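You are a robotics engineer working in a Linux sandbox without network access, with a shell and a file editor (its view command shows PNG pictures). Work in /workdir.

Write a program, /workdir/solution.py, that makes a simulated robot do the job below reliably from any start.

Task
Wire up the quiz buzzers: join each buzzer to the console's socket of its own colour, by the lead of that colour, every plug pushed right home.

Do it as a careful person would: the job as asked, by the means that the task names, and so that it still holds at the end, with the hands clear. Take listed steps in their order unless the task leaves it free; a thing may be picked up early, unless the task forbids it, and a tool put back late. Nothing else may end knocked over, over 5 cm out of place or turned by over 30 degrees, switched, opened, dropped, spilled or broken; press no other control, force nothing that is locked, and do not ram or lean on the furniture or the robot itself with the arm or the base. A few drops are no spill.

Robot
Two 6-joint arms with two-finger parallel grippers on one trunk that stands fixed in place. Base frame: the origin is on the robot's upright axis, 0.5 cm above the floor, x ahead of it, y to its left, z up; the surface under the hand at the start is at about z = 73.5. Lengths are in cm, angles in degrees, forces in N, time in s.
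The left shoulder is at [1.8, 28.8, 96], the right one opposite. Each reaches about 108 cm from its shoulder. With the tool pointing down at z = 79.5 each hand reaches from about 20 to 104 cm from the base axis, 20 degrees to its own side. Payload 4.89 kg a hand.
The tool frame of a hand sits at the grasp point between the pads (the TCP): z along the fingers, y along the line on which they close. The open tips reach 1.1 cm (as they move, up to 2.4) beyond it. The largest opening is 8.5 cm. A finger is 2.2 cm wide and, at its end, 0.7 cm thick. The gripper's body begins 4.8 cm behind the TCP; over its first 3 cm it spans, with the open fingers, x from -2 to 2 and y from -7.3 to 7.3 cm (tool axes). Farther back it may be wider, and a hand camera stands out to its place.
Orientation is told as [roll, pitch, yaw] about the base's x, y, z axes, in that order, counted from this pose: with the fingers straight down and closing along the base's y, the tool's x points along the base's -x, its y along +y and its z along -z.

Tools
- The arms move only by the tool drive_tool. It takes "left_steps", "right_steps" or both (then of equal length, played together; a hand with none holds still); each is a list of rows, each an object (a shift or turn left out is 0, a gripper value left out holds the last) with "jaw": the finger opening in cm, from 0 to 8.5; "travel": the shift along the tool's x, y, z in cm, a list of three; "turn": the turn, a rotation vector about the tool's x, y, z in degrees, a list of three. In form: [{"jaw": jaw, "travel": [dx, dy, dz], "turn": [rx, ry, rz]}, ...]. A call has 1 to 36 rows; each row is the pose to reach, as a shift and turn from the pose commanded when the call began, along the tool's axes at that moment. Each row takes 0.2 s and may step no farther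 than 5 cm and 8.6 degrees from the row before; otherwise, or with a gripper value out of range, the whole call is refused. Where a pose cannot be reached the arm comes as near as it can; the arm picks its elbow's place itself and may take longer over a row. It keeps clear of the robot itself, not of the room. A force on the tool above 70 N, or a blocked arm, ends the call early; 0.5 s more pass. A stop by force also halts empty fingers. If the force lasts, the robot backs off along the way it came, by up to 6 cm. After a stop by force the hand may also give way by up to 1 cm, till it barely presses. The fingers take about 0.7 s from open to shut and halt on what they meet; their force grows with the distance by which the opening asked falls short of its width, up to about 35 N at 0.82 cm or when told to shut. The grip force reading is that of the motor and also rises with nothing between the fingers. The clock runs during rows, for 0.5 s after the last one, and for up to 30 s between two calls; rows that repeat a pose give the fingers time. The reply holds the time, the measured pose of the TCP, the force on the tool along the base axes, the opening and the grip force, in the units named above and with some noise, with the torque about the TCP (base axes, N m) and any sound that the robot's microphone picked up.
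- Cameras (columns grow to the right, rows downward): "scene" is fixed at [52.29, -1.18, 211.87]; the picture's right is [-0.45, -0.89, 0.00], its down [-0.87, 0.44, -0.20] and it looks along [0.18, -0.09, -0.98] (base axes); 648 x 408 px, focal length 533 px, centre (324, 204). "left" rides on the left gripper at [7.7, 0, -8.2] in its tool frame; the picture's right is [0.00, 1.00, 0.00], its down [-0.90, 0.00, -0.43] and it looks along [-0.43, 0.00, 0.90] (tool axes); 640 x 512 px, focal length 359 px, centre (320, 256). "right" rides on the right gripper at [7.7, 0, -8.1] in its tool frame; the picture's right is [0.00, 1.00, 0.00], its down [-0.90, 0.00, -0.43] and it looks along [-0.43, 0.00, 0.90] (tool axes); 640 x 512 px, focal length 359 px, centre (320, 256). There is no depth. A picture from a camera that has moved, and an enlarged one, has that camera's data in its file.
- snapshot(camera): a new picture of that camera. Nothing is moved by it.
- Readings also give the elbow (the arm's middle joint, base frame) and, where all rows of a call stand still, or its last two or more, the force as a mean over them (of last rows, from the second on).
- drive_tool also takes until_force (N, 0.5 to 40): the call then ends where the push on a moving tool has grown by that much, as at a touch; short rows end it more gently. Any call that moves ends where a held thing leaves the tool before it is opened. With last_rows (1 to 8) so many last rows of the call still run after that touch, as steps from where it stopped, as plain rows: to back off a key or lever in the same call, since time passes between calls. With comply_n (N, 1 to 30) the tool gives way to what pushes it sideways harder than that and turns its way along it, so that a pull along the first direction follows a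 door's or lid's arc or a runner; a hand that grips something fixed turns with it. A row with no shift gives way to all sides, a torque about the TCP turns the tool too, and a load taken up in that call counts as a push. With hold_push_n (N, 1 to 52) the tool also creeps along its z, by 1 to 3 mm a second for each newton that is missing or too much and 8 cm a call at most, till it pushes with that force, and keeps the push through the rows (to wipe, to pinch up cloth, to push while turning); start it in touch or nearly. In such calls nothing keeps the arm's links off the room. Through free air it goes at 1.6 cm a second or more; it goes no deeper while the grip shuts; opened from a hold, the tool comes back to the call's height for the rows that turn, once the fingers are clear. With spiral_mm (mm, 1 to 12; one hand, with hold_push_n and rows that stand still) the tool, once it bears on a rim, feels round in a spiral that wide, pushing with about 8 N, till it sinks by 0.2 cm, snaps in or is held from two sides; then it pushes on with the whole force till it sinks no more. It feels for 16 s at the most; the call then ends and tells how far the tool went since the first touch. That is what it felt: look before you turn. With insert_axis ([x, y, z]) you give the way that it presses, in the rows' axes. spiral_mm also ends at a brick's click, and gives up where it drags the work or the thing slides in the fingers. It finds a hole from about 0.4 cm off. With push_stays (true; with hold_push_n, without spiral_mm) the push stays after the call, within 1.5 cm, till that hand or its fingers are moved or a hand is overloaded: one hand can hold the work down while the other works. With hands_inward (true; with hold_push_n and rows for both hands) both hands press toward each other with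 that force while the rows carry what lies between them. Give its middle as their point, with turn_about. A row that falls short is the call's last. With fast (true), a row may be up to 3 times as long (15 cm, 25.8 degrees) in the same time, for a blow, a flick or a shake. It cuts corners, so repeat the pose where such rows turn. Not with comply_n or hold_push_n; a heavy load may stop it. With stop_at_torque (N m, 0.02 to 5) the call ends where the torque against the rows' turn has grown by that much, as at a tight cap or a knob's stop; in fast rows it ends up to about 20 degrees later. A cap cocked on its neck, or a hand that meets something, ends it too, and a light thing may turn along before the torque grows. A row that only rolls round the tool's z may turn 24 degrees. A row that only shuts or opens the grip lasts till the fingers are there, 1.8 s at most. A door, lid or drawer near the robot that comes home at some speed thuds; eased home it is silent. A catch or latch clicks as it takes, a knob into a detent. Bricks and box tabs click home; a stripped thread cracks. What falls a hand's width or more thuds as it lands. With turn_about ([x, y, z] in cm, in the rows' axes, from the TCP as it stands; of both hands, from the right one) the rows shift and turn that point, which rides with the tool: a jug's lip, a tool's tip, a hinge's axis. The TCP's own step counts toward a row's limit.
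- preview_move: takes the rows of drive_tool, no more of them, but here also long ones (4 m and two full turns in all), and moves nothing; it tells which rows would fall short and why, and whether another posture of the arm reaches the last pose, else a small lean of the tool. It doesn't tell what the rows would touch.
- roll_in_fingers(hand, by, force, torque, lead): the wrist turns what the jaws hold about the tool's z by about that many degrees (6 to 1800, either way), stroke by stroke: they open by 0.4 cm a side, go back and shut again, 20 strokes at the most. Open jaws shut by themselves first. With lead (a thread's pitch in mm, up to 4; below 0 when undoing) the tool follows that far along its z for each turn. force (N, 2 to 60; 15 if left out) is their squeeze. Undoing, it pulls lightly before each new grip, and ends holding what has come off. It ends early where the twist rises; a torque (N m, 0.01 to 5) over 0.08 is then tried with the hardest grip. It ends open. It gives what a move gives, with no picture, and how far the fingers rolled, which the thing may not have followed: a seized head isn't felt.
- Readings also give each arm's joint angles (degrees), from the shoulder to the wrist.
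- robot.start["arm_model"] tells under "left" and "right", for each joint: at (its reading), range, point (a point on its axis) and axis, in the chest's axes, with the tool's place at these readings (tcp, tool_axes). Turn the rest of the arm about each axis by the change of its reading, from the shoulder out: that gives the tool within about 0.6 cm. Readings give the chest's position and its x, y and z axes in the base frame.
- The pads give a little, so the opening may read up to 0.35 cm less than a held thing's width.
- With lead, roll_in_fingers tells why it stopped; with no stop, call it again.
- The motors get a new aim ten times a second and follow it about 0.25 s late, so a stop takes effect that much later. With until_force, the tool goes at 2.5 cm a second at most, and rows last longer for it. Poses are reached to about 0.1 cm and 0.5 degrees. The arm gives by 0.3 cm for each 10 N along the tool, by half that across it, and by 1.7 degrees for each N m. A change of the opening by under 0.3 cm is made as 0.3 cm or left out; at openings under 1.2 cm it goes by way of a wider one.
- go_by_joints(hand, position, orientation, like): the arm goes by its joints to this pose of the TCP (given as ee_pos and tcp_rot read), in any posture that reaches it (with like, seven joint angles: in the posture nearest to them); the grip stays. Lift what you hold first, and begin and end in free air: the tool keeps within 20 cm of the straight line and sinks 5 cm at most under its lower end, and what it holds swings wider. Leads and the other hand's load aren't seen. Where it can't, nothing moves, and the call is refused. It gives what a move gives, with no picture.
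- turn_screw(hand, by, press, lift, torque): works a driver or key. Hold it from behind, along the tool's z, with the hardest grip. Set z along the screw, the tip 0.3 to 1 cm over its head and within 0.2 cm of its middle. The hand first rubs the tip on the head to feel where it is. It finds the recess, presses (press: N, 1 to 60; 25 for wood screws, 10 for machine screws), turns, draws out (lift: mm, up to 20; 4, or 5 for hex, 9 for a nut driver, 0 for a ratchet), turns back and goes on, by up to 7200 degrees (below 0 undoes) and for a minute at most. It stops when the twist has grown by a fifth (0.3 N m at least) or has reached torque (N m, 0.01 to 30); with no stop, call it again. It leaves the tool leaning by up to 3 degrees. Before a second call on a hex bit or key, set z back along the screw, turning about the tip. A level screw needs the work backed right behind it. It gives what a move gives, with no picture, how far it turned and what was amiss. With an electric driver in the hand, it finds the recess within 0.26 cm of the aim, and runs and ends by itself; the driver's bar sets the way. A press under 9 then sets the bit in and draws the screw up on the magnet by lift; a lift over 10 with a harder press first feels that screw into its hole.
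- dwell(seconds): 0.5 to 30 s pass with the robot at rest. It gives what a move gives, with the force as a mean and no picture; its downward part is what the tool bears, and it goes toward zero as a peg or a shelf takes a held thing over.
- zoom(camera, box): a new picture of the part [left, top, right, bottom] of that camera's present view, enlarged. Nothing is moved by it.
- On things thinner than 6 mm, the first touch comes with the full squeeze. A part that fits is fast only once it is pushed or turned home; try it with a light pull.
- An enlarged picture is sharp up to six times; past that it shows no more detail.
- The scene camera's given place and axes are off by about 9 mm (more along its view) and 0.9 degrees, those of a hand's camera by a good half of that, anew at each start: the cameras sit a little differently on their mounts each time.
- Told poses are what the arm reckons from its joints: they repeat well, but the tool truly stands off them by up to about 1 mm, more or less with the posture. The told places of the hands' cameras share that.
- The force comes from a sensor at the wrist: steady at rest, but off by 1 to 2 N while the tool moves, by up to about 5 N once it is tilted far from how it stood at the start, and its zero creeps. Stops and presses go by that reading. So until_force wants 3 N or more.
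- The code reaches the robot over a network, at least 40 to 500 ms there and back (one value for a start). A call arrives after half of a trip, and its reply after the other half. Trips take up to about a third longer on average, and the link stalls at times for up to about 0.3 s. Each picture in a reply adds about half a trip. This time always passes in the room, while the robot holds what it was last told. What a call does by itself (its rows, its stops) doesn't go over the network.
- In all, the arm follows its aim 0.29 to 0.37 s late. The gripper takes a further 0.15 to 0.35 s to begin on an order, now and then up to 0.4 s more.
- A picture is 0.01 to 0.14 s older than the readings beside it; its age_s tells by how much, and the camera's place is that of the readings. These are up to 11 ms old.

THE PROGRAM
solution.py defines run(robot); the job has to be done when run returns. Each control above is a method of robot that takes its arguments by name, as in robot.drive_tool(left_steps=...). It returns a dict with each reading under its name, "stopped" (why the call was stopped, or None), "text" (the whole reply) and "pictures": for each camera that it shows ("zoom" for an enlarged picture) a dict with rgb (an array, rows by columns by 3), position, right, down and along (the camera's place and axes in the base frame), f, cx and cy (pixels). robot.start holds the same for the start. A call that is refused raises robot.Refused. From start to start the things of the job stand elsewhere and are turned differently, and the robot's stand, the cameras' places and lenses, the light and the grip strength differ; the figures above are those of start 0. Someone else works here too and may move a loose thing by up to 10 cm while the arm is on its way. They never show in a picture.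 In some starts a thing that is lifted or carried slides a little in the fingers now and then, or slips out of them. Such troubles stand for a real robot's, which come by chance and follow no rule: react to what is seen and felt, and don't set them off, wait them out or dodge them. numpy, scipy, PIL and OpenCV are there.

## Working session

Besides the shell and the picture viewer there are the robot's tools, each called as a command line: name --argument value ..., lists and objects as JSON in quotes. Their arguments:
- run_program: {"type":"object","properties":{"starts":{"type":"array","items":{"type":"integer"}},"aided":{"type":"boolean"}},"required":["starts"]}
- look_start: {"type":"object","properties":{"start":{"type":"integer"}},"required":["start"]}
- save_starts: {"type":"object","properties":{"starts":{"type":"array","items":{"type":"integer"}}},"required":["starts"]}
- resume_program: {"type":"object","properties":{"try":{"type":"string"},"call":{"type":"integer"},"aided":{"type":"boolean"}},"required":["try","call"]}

Start 0 reads:
time_s: 0.0
left_ee_pos: [54.59, 12.45, 110.84]
left_tcp_rot: [0.0, 0.0, 0.0]
left_force: [0.0, 0.0, 0.0]
left_wrist_torque: [0.0, 0.0, 0.0]
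left_gripper_width: 8.53
left_grip_force: 0.0
left_joint angles: [17.7, 8.4, 0.0, 86.0, 94.3, 90.0, 17.6]
left_elbow: [11.7, 39.38, 137.98]
right_ee_pos: [56.47, -35.47, 101.63]
right_tcp_rot: [0.0, 0.0, 0.1]
right_force: [0.0, 0.0, 0.0]
right_wrist_torque: [0.0, 0.0, 0.0]
right_gripper_width: 8.53
right_grip_force: 0.0
right_joint angles: [-7.9, 2.6, 0.0, 106.1, 108.8, 90.0, -8.0]
right_elbow: [8.1, -41.59, 138.51]
chest position: [0.0, -0.0, 95.99]
chest axes: [[1.0, 0.0003, 0.0], [-0.0003, 1.0, 0.0], [0.0, 0.0, 1.0]]
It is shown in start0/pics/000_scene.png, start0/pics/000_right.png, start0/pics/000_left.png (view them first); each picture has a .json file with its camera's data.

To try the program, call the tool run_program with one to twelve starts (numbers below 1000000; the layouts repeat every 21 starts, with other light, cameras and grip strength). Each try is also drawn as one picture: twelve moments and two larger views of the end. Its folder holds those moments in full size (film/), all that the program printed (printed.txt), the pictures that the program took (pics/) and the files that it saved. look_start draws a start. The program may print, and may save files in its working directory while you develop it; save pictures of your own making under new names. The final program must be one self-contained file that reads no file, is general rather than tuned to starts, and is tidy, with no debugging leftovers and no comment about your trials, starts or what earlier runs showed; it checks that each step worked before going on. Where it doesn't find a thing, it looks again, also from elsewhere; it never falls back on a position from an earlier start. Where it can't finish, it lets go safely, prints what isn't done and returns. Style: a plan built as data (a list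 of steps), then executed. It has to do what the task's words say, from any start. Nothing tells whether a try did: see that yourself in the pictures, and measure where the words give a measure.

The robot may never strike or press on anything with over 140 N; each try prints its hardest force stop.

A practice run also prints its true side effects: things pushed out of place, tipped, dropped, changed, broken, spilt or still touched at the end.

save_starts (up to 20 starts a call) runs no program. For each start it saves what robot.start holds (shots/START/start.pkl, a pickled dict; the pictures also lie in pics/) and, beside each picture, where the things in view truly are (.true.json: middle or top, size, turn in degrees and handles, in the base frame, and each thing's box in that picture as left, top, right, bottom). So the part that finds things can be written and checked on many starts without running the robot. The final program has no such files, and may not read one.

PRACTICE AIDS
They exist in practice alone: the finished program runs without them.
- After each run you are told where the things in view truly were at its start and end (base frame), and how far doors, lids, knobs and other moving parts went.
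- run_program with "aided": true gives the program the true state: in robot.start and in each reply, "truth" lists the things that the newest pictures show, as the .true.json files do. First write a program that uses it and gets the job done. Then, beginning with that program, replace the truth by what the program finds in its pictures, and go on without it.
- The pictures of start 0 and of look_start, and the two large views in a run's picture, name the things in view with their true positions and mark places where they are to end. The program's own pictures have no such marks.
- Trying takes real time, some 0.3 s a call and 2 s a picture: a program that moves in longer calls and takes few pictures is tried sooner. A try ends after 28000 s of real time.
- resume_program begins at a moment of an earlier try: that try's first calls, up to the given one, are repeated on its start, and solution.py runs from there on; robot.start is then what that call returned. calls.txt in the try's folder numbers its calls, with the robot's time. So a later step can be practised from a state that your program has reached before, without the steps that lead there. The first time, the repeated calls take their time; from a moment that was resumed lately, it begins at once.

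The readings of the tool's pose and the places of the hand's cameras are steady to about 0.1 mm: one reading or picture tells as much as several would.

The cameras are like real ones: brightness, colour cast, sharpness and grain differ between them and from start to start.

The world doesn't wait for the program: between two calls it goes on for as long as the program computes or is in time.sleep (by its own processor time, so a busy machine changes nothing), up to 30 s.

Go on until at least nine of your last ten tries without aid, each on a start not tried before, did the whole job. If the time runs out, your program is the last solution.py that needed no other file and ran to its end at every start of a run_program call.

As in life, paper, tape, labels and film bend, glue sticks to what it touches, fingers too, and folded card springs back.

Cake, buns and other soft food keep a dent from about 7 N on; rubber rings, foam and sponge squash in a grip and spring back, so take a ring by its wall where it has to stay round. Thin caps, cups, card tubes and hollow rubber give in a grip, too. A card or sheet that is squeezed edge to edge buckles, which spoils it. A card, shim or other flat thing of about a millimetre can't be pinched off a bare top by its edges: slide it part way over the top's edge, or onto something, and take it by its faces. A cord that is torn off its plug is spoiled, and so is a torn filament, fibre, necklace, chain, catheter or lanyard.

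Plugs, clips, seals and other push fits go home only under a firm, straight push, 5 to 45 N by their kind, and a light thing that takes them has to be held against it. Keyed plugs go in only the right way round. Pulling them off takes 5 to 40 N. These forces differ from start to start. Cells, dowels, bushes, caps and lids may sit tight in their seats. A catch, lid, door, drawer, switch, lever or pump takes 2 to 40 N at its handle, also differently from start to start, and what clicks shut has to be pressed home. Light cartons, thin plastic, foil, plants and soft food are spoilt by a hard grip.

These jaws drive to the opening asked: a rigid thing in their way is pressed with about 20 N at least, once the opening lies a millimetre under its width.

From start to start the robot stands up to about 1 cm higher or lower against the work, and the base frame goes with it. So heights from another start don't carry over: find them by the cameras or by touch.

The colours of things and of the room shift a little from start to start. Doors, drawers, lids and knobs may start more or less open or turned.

```bash
cd /workdir; ls -laR . | head -50; cat start0/pics/*.json
```

```text
.:
total 16
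drwxr-xr-x  4 agent agent 4096 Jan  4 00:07 .
drwxr-xr-x 22 root  root  4096 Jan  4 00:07 ..
drwxr-xr-x  2 agent agent 4096 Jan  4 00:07 pics
drwxr-xr-x  3 agent agent 4096 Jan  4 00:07 start0

./pics:
total 8
drwxr-xr-x 2 agent agent 4096 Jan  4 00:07 .
drwxr-xr-x 4 agent agent 4096 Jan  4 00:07 ..

./start0:
total 12
drwxr-xr-x 3 agent agent 4096 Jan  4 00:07 .
drwxr-xr-x 4 agent agent 4096 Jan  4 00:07 ..
drwxr-xr-x 2 agent agent 4096 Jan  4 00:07 pics

./start0/pics:
total 1244
drwxr-xr-x 2 agent agent   4096 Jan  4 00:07 .
drwxr-xr-x 3 agent agent   4096 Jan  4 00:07 ..
-rw-r--r-- 1 agent agent    194 Jan  1  1970 000_left.json
-rw-r--r-- 1 agent agent 409835 Jan  1  1970 000_left.png
-rw-r--r-- 1 agent agent    191 Jan  1  1970 000_right.json
-rw-r--r-- 1 agent agent 429683 Jan  1  1970 000_right.png
-rw-r--r-- 1 agent agent    195 Jan  1  1970 000_scene.json
-rw-r--r-- 1 agent agent 406481 Jan  1  1970 000_scene.png
{"position": [46.8, 12.55, 119.05], "right": [0.0012, 1.0, -0.0012], "down": [0.9034, -0.0007, 0.4288], "along": [0.4288, -0.0016, -0.9034], "f": 359.4, "cx": 320.0, "cy": 256.0, "age_s": 0.049}{"position": [48.8, -35.56, 109.68], "right": [-0.0008, 1.0, -0.0004], "down": [0.9029, 0.0009, 0.4299], "along": [0.4299, 0.0, -0.9029], "f": 359.4, "cx": 320.0, "cy": 256.0, "age_s": 0.043}{"position": [52.29, -1.18, 211.87], "right": [-0.4536, -0.8912, 0.0], "down": [-0.8734, 0.4446, -0.1989], "along": [0.1773, -0.0902, -0.98], "f": 533.3, "cx": 324.0, "cy": 204.0, "age_s": 0.044}
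```

View /workdir/start0/pics/000_scene.png

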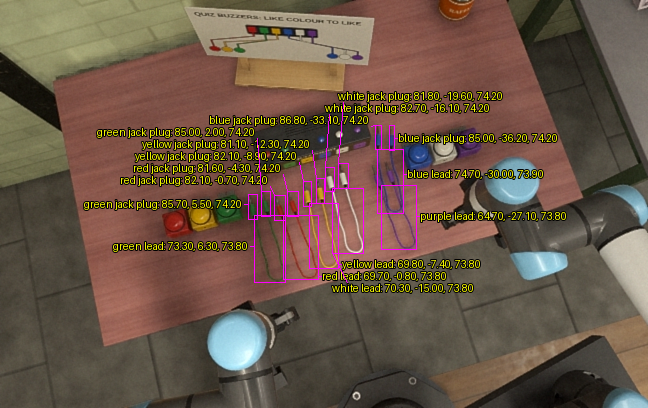

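View /workdir/start0/pics/000_right.png

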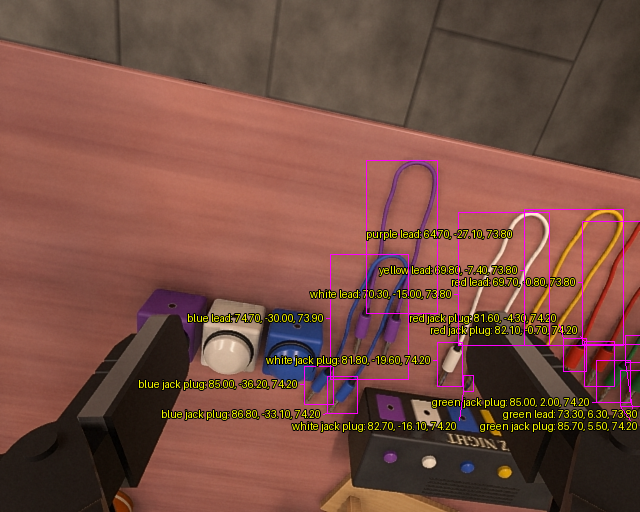

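View /workdir/start0/pics/000_left.png

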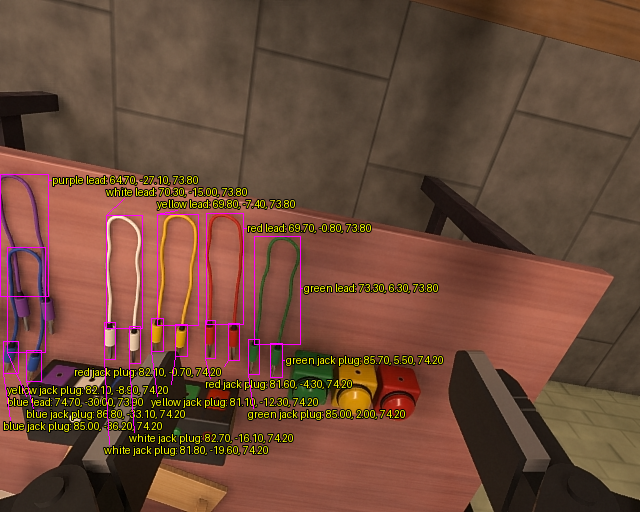

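save_starts --starts '[0,1,2,3,4,5,6,7,8,9,10,11,12,13,14,15,16,17,18,19]'

```text
shots/0: start.pkl, pics/000_scene.true.json, pics/000_right.true.json, pics/000_left.true.json
shots/1: start.pkl, pics/000_scene.true.json, pics/000_right.true.json, pics/000_left.true.json
shots/2: start.pkl, pics/000_scene.true.json, pics/000_right.true.json, pics/000_left.true.json
shots/3: start.pkl, pics/000_scene.true.json, pics/000_right.true.json, pics/000_left.true.json
shots/4: start.pkl, pics/000_scene.true.json, pics/000_right.true.json, pics/000_left.true.json
shots/5: start.pkl, pics/000_scene.true.json, pics/000_right.true.json, pics/000_left.true.json
shots/6: start.pkl, pics/000_scene.true.json, pics/000_right.true.json, pics/000_left.true.json
shots/7: start.pkl, pics/000_scene.true.json, pics/000_right.true.json, pics/000_left.true.json
shots/8: start.pkl, pics/000_scene.true.json, pics/000_right.true.json, pics/000_left.true.json
shots/9: start.pkl, pics/000_scene.true.json, pics/000_right.true.json, pics/000_left.true.json
shots/10: start.pkl, pics/000_scene.true.json, pics/000_right.true.json, pics/000_left.true.json
shots/11: start.pkl, pics/000_scene.true.json, pics/000_right.true.json, pics/000_left.true.json
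shots/12: start.pkl, pics/000_scene.true.json, pics/000_right.true.json, pics/000_left.true.json
shots/13: start.pkl, pics/000_scene.true.json, pics/000_right.true.json, pics/000_left.true.json
shots/14: start.pkl, pics/000_scene.true.json, pics/000_right.true.json, pics/000_left.true.json
shots/15: start.pkl, pics/000_scene.true.json, pics/000_right.true.json, pics/000_left.true.json
shots/16: start.pkl, pics/000_scene.true.json, pics/000_right.true.json, pics/000_left.true.json
shots/17: start.pkl, pics/000_scene.true.json, pics/000_right.true.json, pics/000_left.true.json
shots/18: start.pkl, pics/000_scene.true.json, pics/000_right.true.json, pics/000_left.true.json
shots/19: start.pkl, pics/000_scene.true.json, pics/000_right.true.json, pics/000_left.true.json
```

```bash
cd /workdir; ls; nproc; free -g; python3 -c "import numpy, scipy, cv2, PIL, sys; print(sys.version, numpy.__version__, scipy.__version__, cv2.__version__, PIL.__version__)"
```

```text
pics
shots
start0
2
               total        used        free      shared  buff/cache   available
Mem:               3           0           3           0           0           3
Swap:              0           0           0
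3.13.15 (main, Aug  5 2026, 12:25:43) [GCC 15.3.0] 2.3.5 1.16.1 4.12.0 12.3.0
```

```bash
cd /workdir; ls -R shots/0; python3 -c "
import json,pickle
for c in ['scene','right','left']:
    print(c)
    d=json.load(open('shots/0/pics/000_%s.true.json'%c))
    if isinstance(d,list):
        for x in d: print(x)
    else: print(json.dumps(d)[:6000])
s=pickle.load(open('shots/0/start.pkl','rb'))
for k,v in s.items():
    if k=='pictures':
        for c,p in v.items(): print(c,{a:(b.shape if a=='rgb' else b) for a,b in p.items()})
    else: print(k,v)
"
```

```text
shots/0:
pics
start.pkl

shots/0/pics:
000_left.json
000_left.png
000_left.true.json
000_right.json
000_right.png
000_right.true.json
000_scene.json
000_scene.png
000_scene.true.json
scene
{"time_s": 0.0, "things": [{"name": "red lead", "centre": [69.7, -0.8, 73.8], "corners": [[78.8, -0.2, 74.2], [62.8, 1.7, 73.7], [62.1, -1.3, 73.7], [78.3, -3.8, 74.2]], "top_z": 74.2, "box": [283, 215, 318, 279]}, {"name": "red jack plug", "centre": [82.1, -0.7, 74.2], "size": [1.4, 1.4, 7.0], "yaw": -98.0, "tilt": 90, "foot_top_z": [73.5, 74.9], "box": [274, 195, 285, 220]}, {"name": "red jack plug", "centre": [81.6, -4.3, 74.2], "size": [1.4, 1.4, 7.0], "yaw": -98.0, "tilt": 90, "foot_top_z": [73.5, 74.9], "box": [287, 191, 298, 216]}, {"name": "yellow lead", "centre": [69.8, -7.4, 73.8], "corners": [[62.7, -4.2, 73.7], [62.1, -7.1, 73.7], [78.0, -11.5, 74.2], [78.9, -8.0, 74.2]], "top_z": 74.2, "box": [309, 203, 338, 268]}, {"name": "yellow jack plug", "centre": [82.1, -8.9, 74.2], "size": [1.4, 1.4, 7.0], "yaw": -105.0, "tilt": 90, "foot_top_z": [73.5, 74.9], "box": [303, 181, 311, 206]}, {"name": "yellow jack plug", "centre": [81.1, -12.3, 74.2], "size": [1.4, 1.4, 7.0], "yaw": -105.0, "tilt": 90, "foot_top_z": [73.5, 74.9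], "box": [316, 178, 324, 203]}, {"name": "green lead", "centre": [73.3, 6.3, 73.8], "corners": [[82.5, 6.2, 74.2], [66.0, 9.2, 73.7], [65.2, 6.7, 73.7], [81.7, 2.7, 74.2]], "top_z": 74.2, "box": [254, 215, 285, 282]}, {"name": "green jack plug", "centre": [85.7, 5.5, 74.2], "size": [1.4, 1.4, 7.0], "yaw": -102.0, "tilt": 90, "foot_top_z": [73.5, 74.9], "box": [248, 194, 257, 219]}, {"name": "green jack plug", "centre": [85.0, 2.0, 74.2], "size": [1.4, 1.4, 7.0], "yaw": -102.0, "tilt": 90, "foot_top_z": [73.5, 74.9], "box": [261, 191, 270, 216]}, {"name": "blue lead", "centre": [74.7, -30.0, 73.9], "corners": [[67.2, -26.5, 73.9], [66.6, -28.7, 74.1], [82.2, -34.6, 74.2], [83.9, -31.5, 74.2]], "top_z": 74.2, "box": [377, 149, 403, 213]}, {"name": "blue jack plug", "centre": [86.8, -33.1, 74.2], "size": [1.4, 1.4, 7.0], "yaw": -120.0, "tilt": 90, "foot_top_z": [73.5, 74.9], "box": [375, 125, 381, 149]}, {"name": "blue jack plug", "centre": [85.0, -36.2, 74.2], "size": [1.4, 1.4, 7.0], "yaw": -120.0, "tilt": 90, "foot_top_z": [73.5, 74.9], "box": [389, 125, 394, 150]}, {"name": "white lead", "centre": [70.3, -15.0, 73.8], "corners": [[63.5, -11.8, 73.7], [62.2, -14.6, 73.7], [78.6, -18.8, 74.2], [79.4, -15.3, 74.2]], "top_z": 74.2, "box": [332, 188, 363, 253]}, {"name": "white jack plug", "centre": [82.7, -16.1, 74.2], "size": [1.4, 1.4, 7.0], "yaw": -103.0, "tilt": 90, "foot_top_z": [73.5, 74.9], "box": [325, 167, 334, 191]}, {"name": "white jack plug", "centre": [81.8, -19.6, 74.2], "size": [1.4, 1.4, 7.0], "yaw": -103.0, "tilt": 90, "foot_top_z": [73.5, 74.9], "box": [338, 163, 348, 188]}, {"name": "purple lead", "centre": [64.7, -27.1, 73.8], "corners": [[73.8, -26.8, 74.2], [57.4, -24.6, 73.7], [57.0, -27.5, 73.7], [73.2, -30.3, 74.2]], "top_z": 74.2, "box": [381, 185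, 416, 249]}]}
right
{"time_s": 0.0, "things": [{"name": "red lead", "centre": [69.7, -0.8, 73.8], "corners": [[78.8, -0.2, 74.2], [62.8, 1.7, 73.7], [62.1, -1.3, 73.7], [78.3, -3.8, 74.2]], "top_z": 74.2, "box": [582, 221, 640, 344]}, {"name": "red jack plug", "centre": [82.1, -0.7, 74.2], "size": [1.4, 1.4, 7.0], "yaw": -98.0, "tilt": 90, "foot_top_z": [73.5, 74.9], "box": [584, 341, 614, 386]}, {"name": "red jack plug", "centre": [81.6, -4.3, 74.2], "size": [1.4, 1.4, 7.0], "yaw": -98.0, "tilt": 90, "foot_top_z": [73.5, 74.9], "box": [563, 338, 586, 371]}, {"name": "yellow lead", "centre": [69.8, -7.4, 73.8], "corners": [[62.7, -4.2, 73.7], [62.1, -7.1, 73.7], [78.0, -11.5, 74.2], [78.9, -8.0, 74.2]], "top_z": 74.2, "box": [524, 209, 623, 345]}, {"name": "yellow jack plug", "centre": [82.1, -8.9, 74.2], "size": [1.4, 1.4, 7.0], "yaw": -105.0, "tilt": 90, "foot_top_z": [73.5, 74.9]}, {"name": "yellow jack plug", "centre": [81.1, -12.3, 74.2], "size": [1.4, 1.4, 7.0], "yaw": -105.0, "tilt": 90, "foot_top_z": [73.5, 74.9]}, {"name": "green lead", "centre": [73.3, 6.3, 73.8], "corners": [[82.5, 6.2, 74.2], [66.0, 9.2, 73.7], [65.2, 6.7, 73.7], [81.7, 2.7, 74.2]], "top_z": 74.2, "box": [625, 335, 640, 362]}, {"name": "green jack plug", "centre": [85.7, 5.5, 74.2], "size": [1.4, 1.4, 7.0], "yaw": -102.0, "tilt": 90, "foot_top_z": [73.5, 74.9], "box": [620, 370, 640, 406]}, {"name": "green jack plug", "centre": [85.0, 2.0, 74.2], "size": [1.4, 1.4, 7.0], "yaw": -102.0, "tilt": 90, "foot_top_z": [73.5, 74.9], "box": [596, 360, 630, 402]}, {"name": "blue lead", "centre": [74.7, -30.0, 73.9], "corners": [[67.2, -26.5, 73.9], [66.6, -28.7, 74.1], [82.2, -34.6, 74.2], [83.9, -31.5, 74.2]], "top_z": 74.2, "box": [330, 254, 408, 379]}, {"name": "blue jack plug", "centre": [86.8, -33.1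, 74.2], "size": [1.4, 1.4, 7.0], "yaw": -120.0, "tilt": 90, "foot_top_z": [73.5, 74.9], "box": [327, 376, 357, 413]}, {"name": "blue jack plug", "centre": [85.0, -36.2, 74.2], "size": [1.4, 1.4, 7.0], "yaw": -120.0, "tilt": 90, "foot_top_z": [73.5, 74.9], "box": [304, 366, 333, 404]}, {"name": "white lead", "centre": [70.3, -15.0, 73.8], "corners": [[63.5, -11.8, 73.7], [62.2, -14.6, 73.7], [78.6, -18.8, 74.2], [79.4, -15.3, 74.2]], "top_z": 74.2, "box": [458, 212, 549, 345]}, {"name": "white jack plug", "centre": [82.7, -16.1, 74.2], "size": [1.4, 1.4, 7.0], "yaw": -103.0, "tilt": 90, "foot_top_z": [73.5, 74.9], "box": [463, 375, 473, 391]}, {"name": "white jack plug", "centre": [81.8, -19.6, 74.2], "size": [1.4, 1.4, 7.0], "yaw": -103.0, "tilt": 90, "foot_top_z": [73.5, 74.9], "box": [437, 342, 462, 386]}, {"name": "purple lead", "centre": [64.7, -27.1, 73.8], "corners": [[73.8, -26.8, 74.2], [57.4, -24.6, 73.7], [57.0, -27.5, 73.7], [73.2, -30.3, 74.2]], "top_z": 74.2, "box": [366, 160, 437, 313]}]}
left
{"time_s": 0.0, "things": [{"name": "red lead", "centre": [69.7, -0.8, 73.8], "corners": [[78.8, -0.2, 74.2], [62.8, 1.7, 73.7], [62.1, -1.3, 73.7], [78.3, -3.8, 74.2]], "top_z": 74.2, "box": [206, 213, 243, 324]}, {"name": "red jack plug", "centre": [82.1, -0.7, 74.2], "size": [1.4, 1.4, 7.0], "yaw": -98.0, "tilt": 90, "foot_top_z": [73.5, 74.9], "box": [228, 323, 239, 360]}, {"name": "red jack plug", "centre": [81.6, -4.3, 74.2], "size": [1.4, 1.4, 7.0], "yaw": -98.0, "tilt": 90, "foot_top_z": [73.5, 74.9], "box": [205, 320, 215, 358]}, {"name": "yellow lead", "centre": [69.8, -7.4, 73.8], "corners": [[62.7, -4.2, 73.7], [62.1, -7.1, 73.7], [78.0, -11.5, 74.2], [78.9, -8.0, 74.2]], "top_z": 74.2, "box": [157, 214, 198, 325]}, {"name": "yellow jack plug", "centre":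 [82.1, -8.9, 74.2], "size": [1.4, 1.4, 7.0], "yaw": -105.0, "tilt": 90, "foot_top_z": [73.5, 74.9], "box": [175, 324, 187, 356]}, {"name": "yellow jack plug", "centre": [81.1, -12.3, 74.2], "size": [1.4, 1.4, 7.0], "yaw": -105.0, "tilt": 90, "foot_top_z": [73.5, 74.9], "box": [151, 318, 163, 351]}, {"name": "green lead", "centre": [73.3, 6.3, 73.8], "corners": [[82.5, 6.2, 74.2], [66.0, 9.2, 73.7], [65.2, 6.7, 73.7], [81.7, 2.7, 74.2]], "top_z": 74.2, "box": [254, 236, 300, 344]}, {"name": "green jack plug", "centre": [85.7, 5.5, 74.2], "size": [1.4, 1.4, 7.0], "yaw": -102.0, "tilt": 90, "foot_top_z": [73.5, 74.9], "box": [270, 343, 282, 377]}, {"name": "green jack plug", "centre": [85.0, 2.0, 74.2], "size": [1.4, 1.4, 7.0], "yaw": -102.0, "tilt": 90, "foot_top_z": [73.5, 74.9], "box": [248, 339, 259, 374]}, {"name": "blue lead", "centre": [74.7, -30.0, 73.9], "corners": [[67.2, -26.5, 73.9], [66.6, -28.7, 74.1], [82.2, -34.6, 74.2], [83.9, -31.5, 74.2]], "top_z": 74.2, "box": [7, 247, 45, 352]}, {"name": "blue jack plug", "centre": [86.8, -33.1, 74.2], "size": [1.4, 1.4, 7.0], "yaw": -120.0, "tilt": 90, "foot_top_z": [73.5, 74.9], "box": [26, 350, 41, 381]}, {"name": "blue jack plug", "centre": [85.0, -36.2, 74.2], "size": [1.4, 1.4, 7.0], "yaw": -120.0, "tilt": 90, "foot_top_z": [73.5, 74.9], "box": [3, 341, 18, 373]}, {"name": "white lead", "centre": [70.3, -15.0, 73.8], "corners": [[63.5, -11.8, 73.7], [62.2, -14.6, 73.7], [78.6, -18.8, 74.2], [79.4, -15.3, 74.2]], "top_z": 74.2, "box": [106, 215, 142, 328]}, {"name": "white jack plug", "centre": [82.7, -16.1, 74.2], "size": [1.4, 1.4, 7.0], "yaw": -103.0, "tilt": 90, "foot_top_z": [73.5, 74.9], "box": [129, 326, 140, 363]}, {"name": "white jack plug", "centre": [81.8, -19.6, 74.2], "size": [1.4, 1.4, 7.0], "yaw": -103.0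, "tilt": 90, "foot_top_z": [73.5, 74.9], "box": [104, 322, 115, 359]}, {"name": "purple lead", "centre": [64.7, -27.1, 73.8], "corners": [[73.8, -26.8, 74.2], [57.4, -24.6, 73.7], [57.0, -27.5, 73.7], [73.2, -30.3, 74.2]], "top_z": 74.2, "box": [0, 174, 48, 296]}]}
stopped None
text time_s: 0.0
left_ee_pos: [54.59, 12.45, 110.84]
left_tcp_rot: [0.0, 0.0, 0.0]
left_force: [0.0, 0.0, 0.0]
left_wrist_torque: [0.0, 0.0, 0.0]
left_gripper_width: 8.53
left_grip_force: 0.0
left_joint angles: [17.7, 8.4, 0.0, 86.0, 94.3, 90.0, 17.6]
left_elbow: [11.7, 39.38, 137.98]
right_ee_pos: [56.47, -35.47, 101.63]
right_tcp_rot: [0.0, 0.0, 0.1]
right_force: [0.0, 0.0, 0.0]
right_wrist_torque: [0.0, 0.0, 0.0]
right_gripper_width: 8.53
right_grip_force: 0.0
right_joint angles: [-7.9, 2.6, 0.0, 106.1, 108.8, 90.0, -8.0]
right_elbow: [8.1, -41.59, 138.51]
chest position: [0.0, -0.0, 95.99]
chest axes: [[1.0, 0.0003, 0.0], [-0.0003, 1.0, 0.0], [0.0, 0.0, 1.0]]
time_s 0.0
left_ee_pos [54.59, 12.45, 110.84]
left_tcp_rot [0.0, 0.0, 0.0]
left_force [0.0, 0.0, 0.0]
left_wrist_torque [0.0, 0.0, 0.0]
left_gripper_width 8.53
left_grip_force 0.0
left_joint angles [17.7, 8.4, 0.0, 86.0, 94.3, 90.0, 17.6]
left_elbow [11.7, 39.38, 137.98]
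right_ee_pos [56.47, -35.47, 101.63]
right_tcp_rot [0.0, 0.0, 0.1]
right_force [0.0, 0.0, 0.0]
right_wrist_torque [0.0, 0.0, 0.0]
right_gripper_width 8.53
right_grip_force 0.0
right_joint angles [-7.9, 2.6, 0.0, 106.1, 108.8, 90.0, -8.0]
right_elbow [8.1, -41.59, 138.51]
chest position [0.0, -0.0, 95.99]
chest axes [[1.0, 0.0003, 0.0], [-0.0003, 1.0, 0.0], [0.0, 0.0, 1.0]]
scene {'position': array([ 52.29,  -1.18, 211.87]), 'right': array([-0.4536, -0.8912,  0.    ]), 'down': array([-0.8734,  0.4446, -0.1989]), 'along': array([ 0.1773, -0.0902, -0.98  ]), 'f': 533.3, 'cx': 324.0, 'cy': 204.0, 'age_s': 0.044, 'rgb': (408, 648, 3)}
right {'position': array([ 48.8 , -35.56, 109.68]), 'right': array([-8.e-04,  1.e+00, -4.e-04]), 'down': array([9.029e-01, 9.000e-04, 4.299e-01]), 'along': array([ 0.4299,  0.    , -0.9029]), 'f': 359.4, 'cx': 320.0, 'cy': 256.0, 'age_s': 0.043, 'rgb': (512, 640, 3)}
left {'position': array([ 46.8 ,  12.55, 119.05]), 'right': array([ 0.0012,  1.    , -0.0012]), 'down': array([ 9.034e-01, -7.000e-04,  4.288e-01]), 'along': array([ 0.4288, -0.0016, -0.9034]), 'f': 359.4, 'cx': 320.0, 'cy': 256.0, 'age_s': 0.049, 'rgb': (512, 640, 3)}
arm_model {'left': {'at': [17.68, 8.41, 0.0, 85.97, 94.34, 89.96, 17.62], 'range': [[-170.0, 170.0], [-95.0, 112.0], [0.0, 0.0], [2.0, 164.0], [-66.0, 273.0], [-170.0, 170.0], [-175.0, 175.0]], 'point': [[6.0, 42.0, 0.0], [1.81, 28.85, 0.0], [1.81, 28.85, 0.0], [11.71, 39.45, 42.04], [48.95, 27.57, 39.05], [45.09, 15.47, 39.05], [54.61, 12.43, 29.05]], 'axis': [[0.0, 0.0, -1.0], [0.3038, 0.9527, 0.0], [0.0, 0.0, 0.0], [0.3038, 0.9527, 0.0], [-0.3038, -0.9527, 0.0], [0.9527, -0.3038, -0.0006], [0.0008, 0.0005, 1.0]], 'slides': [False, False, False, False, False, False, False], 'tcp': [54.6, 12.42, 14.84], 'tool_axes':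 [[-1.0, 0.0012, 0.0008], [0.0012, 1.0, -0.0005], [-0.0008, -0.0005, -1.0]]}, 'right': {'at': [-7.92, 2.64, 0.0, 106.15, 108.82, 89.99, -7.97], 'range': [[-170.0, 170.0], [-95.0, 112.0], [0.0, 0.0], [2.0, 164.0], [-66.0, 273.0], [-170.0, 170.0], [-175.0, 175.0]], 'point': [[6.0, -42.0, 0.0], [7.9, -28.33, 0.0], [7.9, -28.33, 0.0], [8.04, -41.58, 42.45], [44.8, -46.69, 29.83], [46.55, -34.12, 29.83], [56.46, -35.49, 19.83]], 'axis': [[0.0, 0.0, 1.0], [0.1379, 0.9904, 0.0], [0.0, 0.0, 0.0], [0.1379, 0.9904, 0.0], [-0.1379, -0.9904, 0.0], [-0.9905, 0.1379, -0.0005], [0.0005, 0.0001, -1.0]], 'slides': [False, False, False, False, False, False, False], 'tcp': [56.46, -35.49, 5.63], 'tool_axes': [[-1.0, -0.0008, -0.0005], [-0.0008, 1.0, 0.0001], [0.0005, 0.0001, -1.0]]}}
```

save_starts --starts '[20]'

```text
shots/20: start.pkl, pics/000_scene.true.json, pics/000_right.true.json, pics/000_left.true.json
```

```bash
cd /workdir; mkdir -p dev out; cat > dev/sheet.py <<'E'
import pickle, numpy as np, cv2, sys
from PIL import Image
def load(i): return pickle.load(open(f'/workdir/shots/{i}/start.pkl','rb'))
if __name__=='__main__':
  for g in range(4):
    ims=[]
    for i in range(g*6,g*6+6):
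        if i<21:
            im=load(i)['pictures']['scene']['rgb'].copy()
            cv2.putText(im,str(i),(10,30),0,1,(255,255,0),2)
        else: im=np.zeros((408,648,3),np.uint8)
        ims.append(cv2.resize(im,(648,408)))
    Image.fromarray(np.vstack([np.hstack(ims[k:k+2]) for k in (0,2,4)])).save(f'out/sheet{g}.png')
E
python3 dev/sheet.py
```

```text
(no output)
```

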